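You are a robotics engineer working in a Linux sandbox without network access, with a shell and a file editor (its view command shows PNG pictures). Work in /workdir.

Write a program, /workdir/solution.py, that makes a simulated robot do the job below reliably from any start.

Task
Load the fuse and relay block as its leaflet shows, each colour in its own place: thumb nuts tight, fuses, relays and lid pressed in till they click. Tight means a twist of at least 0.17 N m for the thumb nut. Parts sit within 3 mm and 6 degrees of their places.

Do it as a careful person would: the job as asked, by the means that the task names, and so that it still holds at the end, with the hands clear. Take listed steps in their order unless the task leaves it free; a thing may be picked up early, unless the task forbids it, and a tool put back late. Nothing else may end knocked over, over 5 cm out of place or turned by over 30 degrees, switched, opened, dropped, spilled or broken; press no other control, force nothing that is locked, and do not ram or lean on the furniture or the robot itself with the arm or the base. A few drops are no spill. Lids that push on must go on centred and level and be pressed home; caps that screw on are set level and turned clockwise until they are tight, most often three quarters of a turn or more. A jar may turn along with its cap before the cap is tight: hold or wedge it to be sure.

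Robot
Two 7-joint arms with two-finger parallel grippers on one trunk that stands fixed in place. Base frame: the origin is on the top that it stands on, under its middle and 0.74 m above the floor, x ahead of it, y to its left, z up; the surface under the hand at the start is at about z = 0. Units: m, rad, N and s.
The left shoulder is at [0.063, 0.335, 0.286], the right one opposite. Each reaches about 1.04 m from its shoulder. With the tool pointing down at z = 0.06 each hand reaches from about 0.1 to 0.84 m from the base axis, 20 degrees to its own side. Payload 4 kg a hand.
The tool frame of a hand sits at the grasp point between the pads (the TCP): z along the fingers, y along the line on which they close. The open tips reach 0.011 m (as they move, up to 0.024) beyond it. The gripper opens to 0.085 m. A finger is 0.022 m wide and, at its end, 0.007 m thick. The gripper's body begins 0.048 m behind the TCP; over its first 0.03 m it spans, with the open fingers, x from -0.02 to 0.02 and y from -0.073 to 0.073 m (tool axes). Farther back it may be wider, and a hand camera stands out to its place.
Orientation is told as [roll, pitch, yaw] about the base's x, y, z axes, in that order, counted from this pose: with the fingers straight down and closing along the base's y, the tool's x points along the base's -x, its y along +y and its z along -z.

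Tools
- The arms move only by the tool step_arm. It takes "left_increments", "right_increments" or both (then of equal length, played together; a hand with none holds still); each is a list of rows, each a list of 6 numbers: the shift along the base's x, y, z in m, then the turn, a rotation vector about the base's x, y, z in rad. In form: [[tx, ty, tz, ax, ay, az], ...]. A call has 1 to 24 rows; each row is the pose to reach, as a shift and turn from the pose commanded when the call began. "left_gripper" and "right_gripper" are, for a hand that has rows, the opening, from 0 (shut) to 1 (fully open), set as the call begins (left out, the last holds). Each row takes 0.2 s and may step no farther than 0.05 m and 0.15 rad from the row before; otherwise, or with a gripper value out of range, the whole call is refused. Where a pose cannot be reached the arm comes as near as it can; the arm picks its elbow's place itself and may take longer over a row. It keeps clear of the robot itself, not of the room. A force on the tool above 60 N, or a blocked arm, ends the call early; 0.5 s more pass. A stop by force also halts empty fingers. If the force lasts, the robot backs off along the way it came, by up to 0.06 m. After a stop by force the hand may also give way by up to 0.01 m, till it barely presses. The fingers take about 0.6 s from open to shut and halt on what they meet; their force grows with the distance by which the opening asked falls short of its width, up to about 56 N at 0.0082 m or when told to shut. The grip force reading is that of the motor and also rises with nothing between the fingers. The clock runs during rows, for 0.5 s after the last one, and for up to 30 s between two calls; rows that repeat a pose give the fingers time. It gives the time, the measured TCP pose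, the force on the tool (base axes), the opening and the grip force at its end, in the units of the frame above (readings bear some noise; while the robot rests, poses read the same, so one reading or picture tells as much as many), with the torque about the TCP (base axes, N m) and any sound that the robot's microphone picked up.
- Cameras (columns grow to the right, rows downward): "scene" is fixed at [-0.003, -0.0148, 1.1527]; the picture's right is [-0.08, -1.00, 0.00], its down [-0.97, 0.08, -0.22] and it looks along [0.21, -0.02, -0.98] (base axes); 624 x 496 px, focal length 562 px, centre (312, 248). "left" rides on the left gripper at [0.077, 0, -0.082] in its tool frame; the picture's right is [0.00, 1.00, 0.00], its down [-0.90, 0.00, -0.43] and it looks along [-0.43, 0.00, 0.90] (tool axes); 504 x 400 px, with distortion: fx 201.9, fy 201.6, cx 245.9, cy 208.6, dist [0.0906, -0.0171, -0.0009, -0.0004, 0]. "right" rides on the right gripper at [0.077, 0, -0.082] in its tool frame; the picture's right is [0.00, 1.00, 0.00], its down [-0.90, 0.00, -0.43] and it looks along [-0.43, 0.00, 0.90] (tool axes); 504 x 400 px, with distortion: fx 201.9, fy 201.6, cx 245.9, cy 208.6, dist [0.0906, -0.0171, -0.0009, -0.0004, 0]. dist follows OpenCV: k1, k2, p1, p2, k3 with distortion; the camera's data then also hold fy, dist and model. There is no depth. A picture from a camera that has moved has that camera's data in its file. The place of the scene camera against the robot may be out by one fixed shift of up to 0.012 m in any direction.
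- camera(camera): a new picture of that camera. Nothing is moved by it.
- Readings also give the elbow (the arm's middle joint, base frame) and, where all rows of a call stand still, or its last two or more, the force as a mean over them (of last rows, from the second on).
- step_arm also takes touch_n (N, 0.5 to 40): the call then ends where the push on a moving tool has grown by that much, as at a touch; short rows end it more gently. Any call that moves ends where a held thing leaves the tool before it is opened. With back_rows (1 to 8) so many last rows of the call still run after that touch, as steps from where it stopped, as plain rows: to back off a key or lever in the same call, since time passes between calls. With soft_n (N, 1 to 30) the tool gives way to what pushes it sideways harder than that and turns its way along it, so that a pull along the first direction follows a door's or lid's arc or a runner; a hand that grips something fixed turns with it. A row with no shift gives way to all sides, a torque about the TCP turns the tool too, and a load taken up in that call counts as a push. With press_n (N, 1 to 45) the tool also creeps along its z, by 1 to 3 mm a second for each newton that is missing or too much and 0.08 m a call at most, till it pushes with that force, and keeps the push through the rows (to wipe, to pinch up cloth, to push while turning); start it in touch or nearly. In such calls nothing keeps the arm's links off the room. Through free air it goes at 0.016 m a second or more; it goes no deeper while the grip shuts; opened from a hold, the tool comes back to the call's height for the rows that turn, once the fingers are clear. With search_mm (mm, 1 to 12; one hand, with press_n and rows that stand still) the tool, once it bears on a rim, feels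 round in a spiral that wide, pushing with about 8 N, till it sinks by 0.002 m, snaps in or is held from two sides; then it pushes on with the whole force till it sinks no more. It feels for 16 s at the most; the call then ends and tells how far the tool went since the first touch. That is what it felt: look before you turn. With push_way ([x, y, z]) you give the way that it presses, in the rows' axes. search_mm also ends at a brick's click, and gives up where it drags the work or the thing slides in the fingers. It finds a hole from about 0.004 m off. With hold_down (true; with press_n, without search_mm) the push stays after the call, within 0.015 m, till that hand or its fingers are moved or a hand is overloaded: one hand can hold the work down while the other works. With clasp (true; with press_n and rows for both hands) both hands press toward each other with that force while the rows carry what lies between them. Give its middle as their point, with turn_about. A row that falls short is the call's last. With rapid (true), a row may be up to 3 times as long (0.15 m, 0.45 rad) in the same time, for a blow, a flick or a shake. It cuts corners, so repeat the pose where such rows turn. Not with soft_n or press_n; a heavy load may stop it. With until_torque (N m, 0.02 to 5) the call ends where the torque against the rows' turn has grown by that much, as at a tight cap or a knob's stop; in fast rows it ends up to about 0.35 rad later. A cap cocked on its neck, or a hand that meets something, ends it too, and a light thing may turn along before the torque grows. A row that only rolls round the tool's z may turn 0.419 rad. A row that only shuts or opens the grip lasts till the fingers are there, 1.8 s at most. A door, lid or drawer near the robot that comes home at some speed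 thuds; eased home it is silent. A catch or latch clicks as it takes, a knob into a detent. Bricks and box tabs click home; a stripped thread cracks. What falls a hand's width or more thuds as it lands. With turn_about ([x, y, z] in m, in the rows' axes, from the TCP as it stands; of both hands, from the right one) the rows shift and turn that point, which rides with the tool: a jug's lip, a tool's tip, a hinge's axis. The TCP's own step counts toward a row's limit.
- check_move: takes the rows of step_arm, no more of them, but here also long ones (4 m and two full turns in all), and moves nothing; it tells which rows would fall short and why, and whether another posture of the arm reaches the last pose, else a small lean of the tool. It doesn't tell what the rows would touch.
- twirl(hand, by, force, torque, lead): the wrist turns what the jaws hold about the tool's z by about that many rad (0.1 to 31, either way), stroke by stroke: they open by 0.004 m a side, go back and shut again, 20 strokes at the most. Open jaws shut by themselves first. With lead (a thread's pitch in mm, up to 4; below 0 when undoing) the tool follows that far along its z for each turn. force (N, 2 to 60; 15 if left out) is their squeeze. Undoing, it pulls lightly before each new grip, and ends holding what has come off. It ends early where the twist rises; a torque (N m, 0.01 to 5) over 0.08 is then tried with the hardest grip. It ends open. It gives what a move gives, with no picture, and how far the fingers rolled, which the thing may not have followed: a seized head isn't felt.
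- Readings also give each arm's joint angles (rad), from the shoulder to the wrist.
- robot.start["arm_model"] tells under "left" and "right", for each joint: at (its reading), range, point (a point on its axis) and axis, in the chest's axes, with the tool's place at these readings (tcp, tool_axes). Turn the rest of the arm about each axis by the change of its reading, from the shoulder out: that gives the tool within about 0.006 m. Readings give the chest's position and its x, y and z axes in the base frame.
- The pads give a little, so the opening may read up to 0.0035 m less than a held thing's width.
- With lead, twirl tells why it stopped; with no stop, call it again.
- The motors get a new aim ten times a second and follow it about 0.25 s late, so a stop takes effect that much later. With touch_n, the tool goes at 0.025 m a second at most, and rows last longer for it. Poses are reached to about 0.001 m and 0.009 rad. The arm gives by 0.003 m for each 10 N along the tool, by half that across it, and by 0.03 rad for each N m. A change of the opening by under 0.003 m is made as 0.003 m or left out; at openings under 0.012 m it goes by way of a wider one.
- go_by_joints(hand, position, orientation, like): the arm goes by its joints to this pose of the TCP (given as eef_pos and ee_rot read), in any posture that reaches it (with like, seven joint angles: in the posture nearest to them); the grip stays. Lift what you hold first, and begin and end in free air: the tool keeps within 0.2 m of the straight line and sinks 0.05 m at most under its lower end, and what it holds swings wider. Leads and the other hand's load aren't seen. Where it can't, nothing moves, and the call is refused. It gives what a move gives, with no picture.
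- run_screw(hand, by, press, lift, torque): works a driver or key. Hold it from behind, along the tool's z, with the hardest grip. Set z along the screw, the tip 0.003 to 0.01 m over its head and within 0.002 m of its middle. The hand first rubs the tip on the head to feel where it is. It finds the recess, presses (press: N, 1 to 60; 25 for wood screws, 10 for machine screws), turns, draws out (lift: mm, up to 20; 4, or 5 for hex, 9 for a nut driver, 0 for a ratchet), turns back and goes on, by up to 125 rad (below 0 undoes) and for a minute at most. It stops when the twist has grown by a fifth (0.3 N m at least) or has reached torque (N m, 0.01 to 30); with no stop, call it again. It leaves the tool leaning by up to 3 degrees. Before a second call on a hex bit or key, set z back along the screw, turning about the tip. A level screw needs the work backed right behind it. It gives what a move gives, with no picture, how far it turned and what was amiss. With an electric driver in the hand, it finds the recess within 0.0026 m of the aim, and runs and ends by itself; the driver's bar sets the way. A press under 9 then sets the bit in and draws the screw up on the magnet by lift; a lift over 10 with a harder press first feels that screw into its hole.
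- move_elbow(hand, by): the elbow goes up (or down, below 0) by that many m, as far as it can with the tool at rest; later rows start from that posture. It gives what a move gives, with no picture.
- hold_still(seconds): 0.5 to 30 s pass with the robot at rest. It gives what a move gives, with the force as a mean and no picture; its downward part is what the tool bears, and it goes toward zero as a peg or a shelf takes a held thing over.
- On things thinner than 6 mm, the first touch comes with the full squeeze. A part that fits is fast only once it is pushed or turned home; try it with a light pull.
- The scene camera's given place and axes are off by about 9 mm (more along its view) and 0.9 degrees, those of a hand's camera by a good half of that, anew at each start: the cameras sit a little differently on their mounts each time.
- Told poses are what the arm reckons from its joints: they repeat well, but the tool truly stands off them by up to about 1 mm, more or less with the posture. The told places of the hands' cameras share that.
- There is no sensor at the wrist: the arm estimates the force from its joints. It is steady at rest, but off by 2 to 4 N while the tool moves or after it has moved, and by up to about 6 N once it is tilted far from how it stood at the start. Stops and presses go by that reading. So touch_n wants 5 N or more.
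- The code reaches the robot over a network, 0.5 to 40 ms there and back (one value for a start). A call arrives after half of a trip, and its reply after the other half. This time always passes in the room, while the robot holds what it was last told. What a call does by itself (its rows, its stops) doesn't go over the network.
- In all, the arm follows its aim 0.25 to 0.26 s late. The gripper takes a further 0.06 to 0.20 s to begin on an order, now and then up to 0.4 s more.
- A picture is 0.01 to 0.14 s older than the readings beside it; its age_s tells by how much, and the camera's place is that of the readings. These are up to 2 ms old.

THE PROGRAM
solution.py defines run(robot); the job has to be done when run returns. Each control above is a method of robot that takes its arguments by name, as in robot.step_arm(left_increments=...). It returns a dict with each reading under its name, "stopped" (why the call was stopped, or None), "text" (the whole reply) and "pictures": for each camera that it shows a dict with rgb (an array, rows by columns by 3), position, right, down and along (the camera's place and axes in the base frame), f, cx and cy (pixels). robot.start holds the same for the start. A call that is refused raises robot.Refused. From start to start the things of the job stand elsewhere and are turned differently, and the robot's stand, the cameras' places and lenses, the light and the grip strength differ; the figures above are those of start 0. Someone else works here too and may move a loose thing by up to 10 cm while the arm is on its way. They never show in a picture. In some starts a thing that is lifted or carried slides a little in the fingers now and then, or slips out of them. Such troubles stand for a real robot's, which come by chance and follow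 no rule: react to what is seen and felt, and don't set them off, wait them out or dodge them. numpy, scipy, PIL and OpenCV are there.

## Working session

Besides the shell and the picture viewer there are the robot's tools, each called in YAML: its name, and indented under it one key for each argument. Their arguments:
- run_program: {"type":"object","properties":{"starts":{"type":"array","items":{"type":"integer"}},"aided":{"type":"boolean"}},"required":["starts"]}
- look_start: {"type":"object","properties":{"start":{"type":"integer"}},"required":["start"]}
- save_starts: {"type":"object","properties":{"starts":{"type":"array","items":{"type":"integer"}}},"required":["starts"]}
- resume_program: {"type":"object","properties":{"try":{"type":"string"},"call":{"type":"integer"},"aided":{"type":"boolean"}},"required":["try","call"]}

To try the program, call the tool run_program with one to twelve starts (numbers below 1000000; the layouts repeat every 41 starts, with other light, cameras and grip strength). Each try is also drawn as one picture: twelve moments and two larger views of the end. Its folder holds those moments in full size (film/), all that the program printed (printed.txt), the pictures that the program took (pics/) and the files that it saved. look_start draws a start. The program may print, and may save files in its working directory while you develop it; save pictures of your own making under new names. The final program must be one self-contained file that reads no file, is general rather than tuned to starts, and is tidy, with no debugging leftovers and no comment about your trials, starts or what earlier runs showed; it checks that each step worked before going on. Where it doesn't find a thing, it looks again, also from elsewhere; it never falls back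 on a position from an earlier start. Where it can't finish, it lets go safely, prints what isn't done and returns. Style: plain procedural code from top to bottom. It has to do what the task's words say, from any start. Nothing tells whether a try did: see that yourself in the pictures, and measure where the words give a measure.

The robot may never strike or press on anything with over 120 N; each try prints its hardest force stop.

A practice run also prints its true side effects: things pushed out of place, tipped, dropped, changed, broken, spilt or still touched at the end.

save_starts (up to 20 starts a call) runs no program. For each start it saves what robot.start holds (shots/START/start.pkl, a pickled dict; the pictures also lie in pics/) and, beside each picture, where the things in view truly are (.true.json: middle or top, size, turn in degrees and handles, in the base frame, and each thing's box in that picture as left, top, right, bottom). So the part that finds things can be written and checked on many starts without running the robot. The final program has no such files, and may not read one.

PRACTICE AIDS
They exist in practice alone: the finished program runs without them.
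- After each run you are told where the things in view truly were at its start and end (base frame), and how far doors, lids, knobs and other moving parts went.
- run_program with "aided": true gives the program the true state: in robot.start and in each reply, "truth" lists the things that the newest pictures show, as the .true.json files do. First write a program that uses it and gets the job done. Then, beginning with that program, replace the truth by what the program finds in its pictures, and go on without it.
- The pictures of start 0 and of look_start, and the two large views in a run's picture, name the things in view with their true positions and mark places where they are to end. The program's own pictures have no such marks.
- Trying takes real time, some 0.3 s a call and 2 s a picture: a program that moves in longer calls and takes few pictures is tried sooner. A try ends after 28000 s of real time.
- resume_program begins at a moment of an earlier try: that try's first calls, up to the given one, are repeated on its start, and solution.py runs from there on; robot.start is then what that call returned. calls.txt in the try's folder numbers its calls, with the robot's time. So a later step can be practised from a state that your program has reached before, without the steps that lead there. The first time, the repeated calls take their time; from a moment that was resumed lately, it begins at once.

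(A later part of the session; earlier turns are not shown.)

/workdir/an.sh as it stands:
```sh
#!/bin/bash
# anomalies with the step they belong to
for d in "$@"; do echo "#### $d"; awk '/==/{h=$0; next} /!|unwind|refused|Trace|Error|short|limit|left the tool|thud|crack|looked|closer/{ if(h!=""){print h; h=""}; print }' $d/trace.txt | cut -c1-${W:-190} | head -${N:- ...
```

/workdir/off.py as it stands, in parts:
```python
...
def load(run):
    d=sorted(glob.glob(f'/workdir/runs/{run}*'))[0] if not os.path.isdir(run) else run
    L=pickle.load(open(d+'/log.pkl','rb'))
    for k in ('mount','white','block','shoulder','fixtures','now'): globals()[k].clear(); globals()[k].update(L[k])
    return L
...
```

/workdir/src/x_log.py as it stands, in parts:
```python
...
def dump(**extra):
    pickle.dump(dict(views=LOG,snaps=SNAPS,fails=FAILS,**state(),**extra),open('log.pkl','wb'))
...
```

```bash
cd /workdir; sed -n 145,175p runs/034_start74/trace.txt | cut -c1-260; grep -n "leant" runs/034_start64/trace.txt | cut -c1-400; sed -n 560,580p runs/034_start74/calls.txt | cut -c1-200; ls runs/034_start74/pics | tail -50 | head -30
```

```text
[1284 c548]       step p [273.9, 77.1, 88.1] F [0.6, -0.4, 1.0] w 0.0 | stopped in row 11 (left hand): TOUCH
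[1289 c550]     push from 5.9 to 0.1 F [0.3, 0.9, 23.2] drift [0.2, -0.3] 0.003
[1291 c553] == black relay [49.0, -39.7]
[1291 c553]   take right direct [594.5, -214.7, 11.0] up[1.0, 0.0, 0.0] v1.9 w28 gap8 tilt45
[1300 c558]     refit [0.1, -0.6, 0.0] 0.5deg fill 0.86 true-bel [0.4, -0.7, 0.0] tilt 90 yaw -42.0
[1316 c566]     held: seen [0, 0, 0] 0mrad true-bel [1.8, -0.8, -2.7] tilt 1 yaw 90.0
[1320 c568]       step p [353.7, 20.8, 81.6] F [1.9, 0.9, 0.7] w 28.0 | stopped in row 11 (right hand): TOUCH
[1322 c569]       step p [353.2, 21.0, 79.3] F [2.4, 0.3, 0.1] w 28.0 | stopped in row 7 (right hand): TOUCH
[1329 c570]       step p [353.1, 20.4, 78.9] F [2.9, 2.2, -0.4] w 28.0 | the right tool went since the first touch: [-0.0004, -0.0009, -0.0007] the right forearm leant on something, up to 51 N hardest press of base, trunk or arm so far: 49 N stopped in row 2 (
[1330 c571]       step p [352.8, 20.6, 78.7] F [2.8, 2.1, 0.6] w 28.0 | the right forearm leant on something, up to 10 N hardest press of base, trunk or arm so far: 49 N stopped in row 5 (right hand): TOUCH
[1330 c571]   !not in [-1.1, -0.5, 3.6]
[1331 c572]   !put aside
[1344 c578]     refit [-2.9, 4.7, 0.0] 0.7deg fill 0.86 true-bel [1.5, -1.8, 0.0] tilt 90 yaw 19.0
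[1344 c578]     set down True [454.4, 20.1, 11.0] [-2.9, 4.7, 0.0]
[1344 c578]   take right direct [451.5, 24.8, 11.0] up[1.0, 0.0, 0.0] v1.9 w28 gap8 tilt45
[1352 c582]     refit [-1.1, 3.4, 0.0] 1.3deg fill 0.71 true-bel [2.6, -5.2, 0.0] tilt 90 yaw 19.0
[1365 c589]     held: seen [0, 0, 0] 0mrad true-bel [0.2, -0.5, 4.9] tilt 0 yaw 90.0
[1370 c591]     in [0.5, -0.1, 0.4]
[1377 c596]       step p [372.6, 21.4, 96.4] F [1.9, 1.4, -0.7] w 0.0 | hardest press of base, trunk or arm so far: 49 N stopped in row 10 (right hand): TOUCH
[1390 c601]     push from 8.2 to 0.8 F [1.2, 0.9, 44.4] drift [-0.4, -1.2] 0.019
[1393 c605] == purple relay [49.0, -89.7]
[1393 c605]   take right stage [446.5, -96.1, 11.0] up[1.0, 0.0, 0.0] v5.4 w28 gap8 tilt0
[1397 c608]     refit [-1.1, -0.5, 0.0] 0.1deg fill 0.74 true-bel [3.6, 0.6, 0.0] tilt 90 yaw 111.0
[1414 c619]     refit [-0.2, -0.3, 0.0] 1.8deg fill 0.73 true-bel [0.8, -3.1, -0.0] tilt 90 yaw 0.0
[1414 c619]     set down True [613.4, -220.6, 11.0] [-0.2, -0.3, 0.0]
[1414 c619]   take right direct [613.2, -220.9, 11.0] up[1.0, 0.0, 0.0] v3.0 w28 gap8 tilt60
[1422 c623]     refit [-0.2, -0.7, 0.0] 3.7deg fill 0.75 true-bel [1.0, -2.4, -0.0] tilt 90 yaw 0.0
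[1434 c630]     held: seen [0, 0, 0] 0mrad true-bel [0.3, -0.5, 1.6] tilt 1 yaw -90.0
[1440 c632]       step p [384.9, -29.3, 79.6] F [-0.2, -0.4, -1.9] w 28.0 | hardest press of base, trunk or arm so far: 49 N stopped in row 13 (right hand): TOUCH
[1441 c633]     in [0.5, 0.2, 0.7]
[1449 c639]       step p [372.7, -29.0, 96.2] F [1.0, -0.4, 2.0] w 0.0 | hardest press of base, trunk or arm so far: 49 N stopped in row 10 (right hand): TOUCH
502:[1796 c1081]       step p [547.0, -242.3, 119.3] F [-0.9, -0.8, -1.6] w 44.0 | the right wrist leant on something, up to 52 N hardest press of base, trunk or arm so far: 48 N stopped in row 14 (right hand): the arm was blocked
526:[1910 c1142]       step p [522.6, -227.4, 93.6] F [-0.3, 0.3, 0.7] w 44.0 | the right wrist leant on something, up to 81 N hardest press of base, trunk or arm so far: 52 N stopped in row 4 (right hand): the arm was blocked (hand on something outside)
530:[1919 c1145]       step p [528.1, -246.7, 70.5] F [-0.8, -1.7, -0.1] w 44.0 | the right wrist leant on something, up to 45 N hardest press of base, trunk or arm so far: 52 N stopped in row 7 (right hand): the arm was blocked (hand on something outside)
560 1304.2 s step_arm
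561 1305.8 s step_arm
562 1307.1 s step_arm
563 1308.0 s step_arm
564 1308.3 s check_move
565 1314.3 s step_arm
566 1315.5 s step_arm
567 1317.6 s step_arm
568 1320.3 s step_arm
569 1322.2 s step_arm
570 1328.7 s step_arm
571 1330.3 s step_arm
572 1331.4 s step_arm
573 1332.7 s check_move
574 1338.6 s step_arm
575 1341.9 s step_arm
576 1342.8 s step_arm
577 1343.9 s step_arm
578 1344.0 s camera
579 1344.3 s check_move
580 1350.2 s step_arm
489_right.json
489_right.png
493_right.json
493_right.png
520_right.json
520_right.png
532_right.json
532_right.png
538_left.json
538_left.png
564_right.json
564_right.png
575_right.json
575_right.png
581_left.json
581_left.png
608_right.json
608_right.png
628_right.json
628_right.png
632_right.json
632_right.png
659_right.json
659_right.png
670_right.json
670_right.png
674_right.json
674_right.png
703_right.json
703_right.png
```

```bash
cd /workdir; python3 - <<'E'
import pickle,numpy as np
np.set_printoptions(precision=3,suppress=True,linewidth=170)
S=pickle.load(open('shots/33/start.pkl','rb'))
for h in ('left','right'):
    print(h)
    for k,v in S['arm_model'][h].items(): print(' ',k,np.array(v))
E
```

```text
left
  at [ 2.18  -0.79   1.214  1.566  0.759  1.824  2.278]
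  range [[-3.054  3.054]
 [-2.199  2.199]
 [-3.054  3.054]
 [ 0.035  2.531]
 [-3.054  3.054]
 [-2.042  2.042]
 [-3.054  3.054]]
  point [[ 0.06   0.33  -0.128]
 [ 0.064  0.327  0.   ]
 [ 0.155  0.446  0.148]
 [ 0.236  0.566  0.3  ]
 [ 0.363  0.411  0.357]
 [ 0.43   0.333  0.384]
 [ 0.43   0.333  0.216]]
  axis [[ 0.     0.    -1.   ]
 [ 0.82  -0.572  0.   ]
 [ 0.406  0.583  0.704]
 [ 0.664  0.341 -0.666]
 [ 0.63  -0.735  0.252]
 [ 0.759  0.651  0.001]
 [ 0.001 -0.    -1.   ]]
  slides [False False False False False False False]
  tcp [0.43  0.333 0.074]
  tool_axes [[-1.    -0.002 -0.001]
 [-0.002  1.    -0.   ]
 [ 0.001 -0.    -1.   ]]
right
  at [ 0.352  0.402 -0.357  1.214  0.137  1.55   2.455]
  range [[-3.054  3.054]
 [-2.199  2.199]
 [-3.054  3.054]
 [ 0.035  2.531]
 [-3.054  3.054]
 [-2.042  2.042]
 [-3.054  3.054]]
  point [[ 0.06  -0.33  -0.128]
 [ 0.062 -0.335  0.   ]
 [ 0.141 -0.313  0.194]
 [ 0.214 -0.28   0.388]
 [ 0.372 -0.143  0.385]
 [ 0.454 -0.076  0.382]
 [ 0.454 -0.075  0.215]]
  axis [[ 0.     0.     1.   ]
 [-0.344  0.939  0.   ]
 [-0.367 -0.135 -0.92 ]
 [-0.625  0.769  0.137]
 [-0.774 -0.633  0.021]
 [-0.633  0.774 -0.   ]
 [-0.     0.     1.   ]]
  slides [False False False False False False False]
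  tcp [ 0.454 -0.075  0.073]
  tool_axes [[-1.     0.001 -0.   ]
 [ 0.001  1.    -0.   ]
 [ 0.    -0.    -1.   ]]
```

```bash
cd /workdir; cat > solution.py <<'E'
import pickle
def run(robot):
    print(robot.start["text"])
    r=robot.camera(camera="scene")
    pickle.dump({k:v for k,v in robot.start.items()},open("st.pkl","wb"))
E
```

```text
(no output)
```

resume_program:
  try: "034_start74"
  call: 569
  aided: true

```text
start 74: the program ran to its end; ended at 1322 s after 1 calls; force stops 0; side effects: block relay is still touched; picture: runs/036_start74/film.png
truly, at the start (base frame, m): main fuse middle [0.236, 0.366, 0.007], turned 10.0 degrees; maxi fuse middle [0.308, -0.087, 0.007], turned -158.0 degrees; maxi fuse middle [0.397, -0.389, 0.005], turned 136.0 degrees; maxi fuse middle [0.613, -0.341, 0.005], turned 63.0 degrees; maxi fuse middle [0.451, 0.09, 0.005], turned -140.0 degrees; maxi fuse middle [0.438, 0.001, 0.005], turned 142.0 degrees; maxi fuse middle [0.049, -0.124, 0.005], turned 170.0 degrees; maxi fuse middle [0.52, -0.408, 0.005], turned 147.0 degrees; maxi fuse middle [0.206, 0.011, 0.005], turned 12.0 degrees; plug-in relay middle [0.125, 0.039, 0.011], turned 171.0 degrees; plug-in relay middle [0.595, -0.216, 0.011], turned -42.0 degrees; plug-in relay middle [0.169, -0.39, 0.011], turned -91.0 degrees; plug-in relay middle [0.072, -0.197, 0.011], turned 69.0 degrees; plug-in relay middle [0.2, -0.095, 0.011], turned 120.0 degrees; plug-in relay middle [0.449, -0.096, 0.011], turned 111.0 degrees; thumb nut middle [0.16, 0.231, 0.013], turned 89.0 degrees
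truly, at the end (base frame, m): main fuse middle [0.376, 0.112, 0.059], turned 90.0 degrees; maxi fuse middle [0.274, 0.161, 0.041], turned -90.0 degrees; maxi fuse middle [0.32, 0.161, 0.042], turned -90.0 degrees; maxi fuse middle [0.32, 0.077, 0.041], turned 90.0 degrees; maxi fuse middle [0.274, 0.077, 0.042], turned -90.0 degrees; maxi fuse middle [0.274, 0.133, 0.041], turned -90.0 degrees; maxi fuse middle [0.32, 0.133, 0.042], turned -90.0 degrees; maxi fuse middle [0.32, 0.105, 0.041], turned -90.0 degrees; maxi fuse middle [0.274, 0.105, 0.042], turned -90.0 degrees; plug-in relay middle [0.125, 0.039, 0.011], turned 171.0 degrees; plug-in relay middle [0.374, 0.021, 0.053], turned 90.0 degrees; plug-in relay middle [0.072, -0.197, 0.011], turned 69.0 degrees; plug-in relay middle [0.2, -0.095, 0.011], turned 120.0 degrees; plug-in relay middle [0.449, -0.096, 0.011], turned 111.0 degrees; thumb nut middle [0.377, 0.086, 0.066], turned 41.0 degrees; thumb nut middle [0.377, 0.136, 0.066], turned -39.0 degrees
time: 1322.2
left_eef_pos: [0.3458, 0.6234, 0.3309]
left_ee_rot: [0.0, -0.002, -2.342]
left_contact_force: [-1.3, -0.7, -0.2]
left_wrist_torque: [0.13, -0.31, -0.07]
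left_gripper_width: 0.0
left_finger_force: 61.2
left_joint angles: [-0.539, 0.241, 0.342, 1.511, -0.08, 1.403, 0.087]
left_elbow: [0.145, 0.3881, 0.6941]
right_eef_pos: [0.3531, 0.0209, 0.0795]
right_ee_rot: [0.002, -0.792, -0.005]
right_contact_force: [2.4, 0.3, 0.1]
right_wrist_torque: [-0.22, 0.24, -0.38]
right_gripper_width: 0.028
right_finger_force: 76.5
right_joint angles: [1.854, 0.831, 0.7, 2.175, 1.232, 0.298, 0.56]
right_elbow: [-0.0211, -0.027, 0.567]
right joints allow a turn about the tool's z of: [0.175, -2.618]
chest position: [-0.0001, -0.0002, 0.2858]
chest axes: [[1.0, 0.0, 0.0], [0.0, 1.0, 0.0], [0.0, 0.0, 1.0]]
stopped in row 7 (right hand): the force on the tool changed by as much as was asked; the commanded pose now lies on the row's line, as far along as the tool got
```

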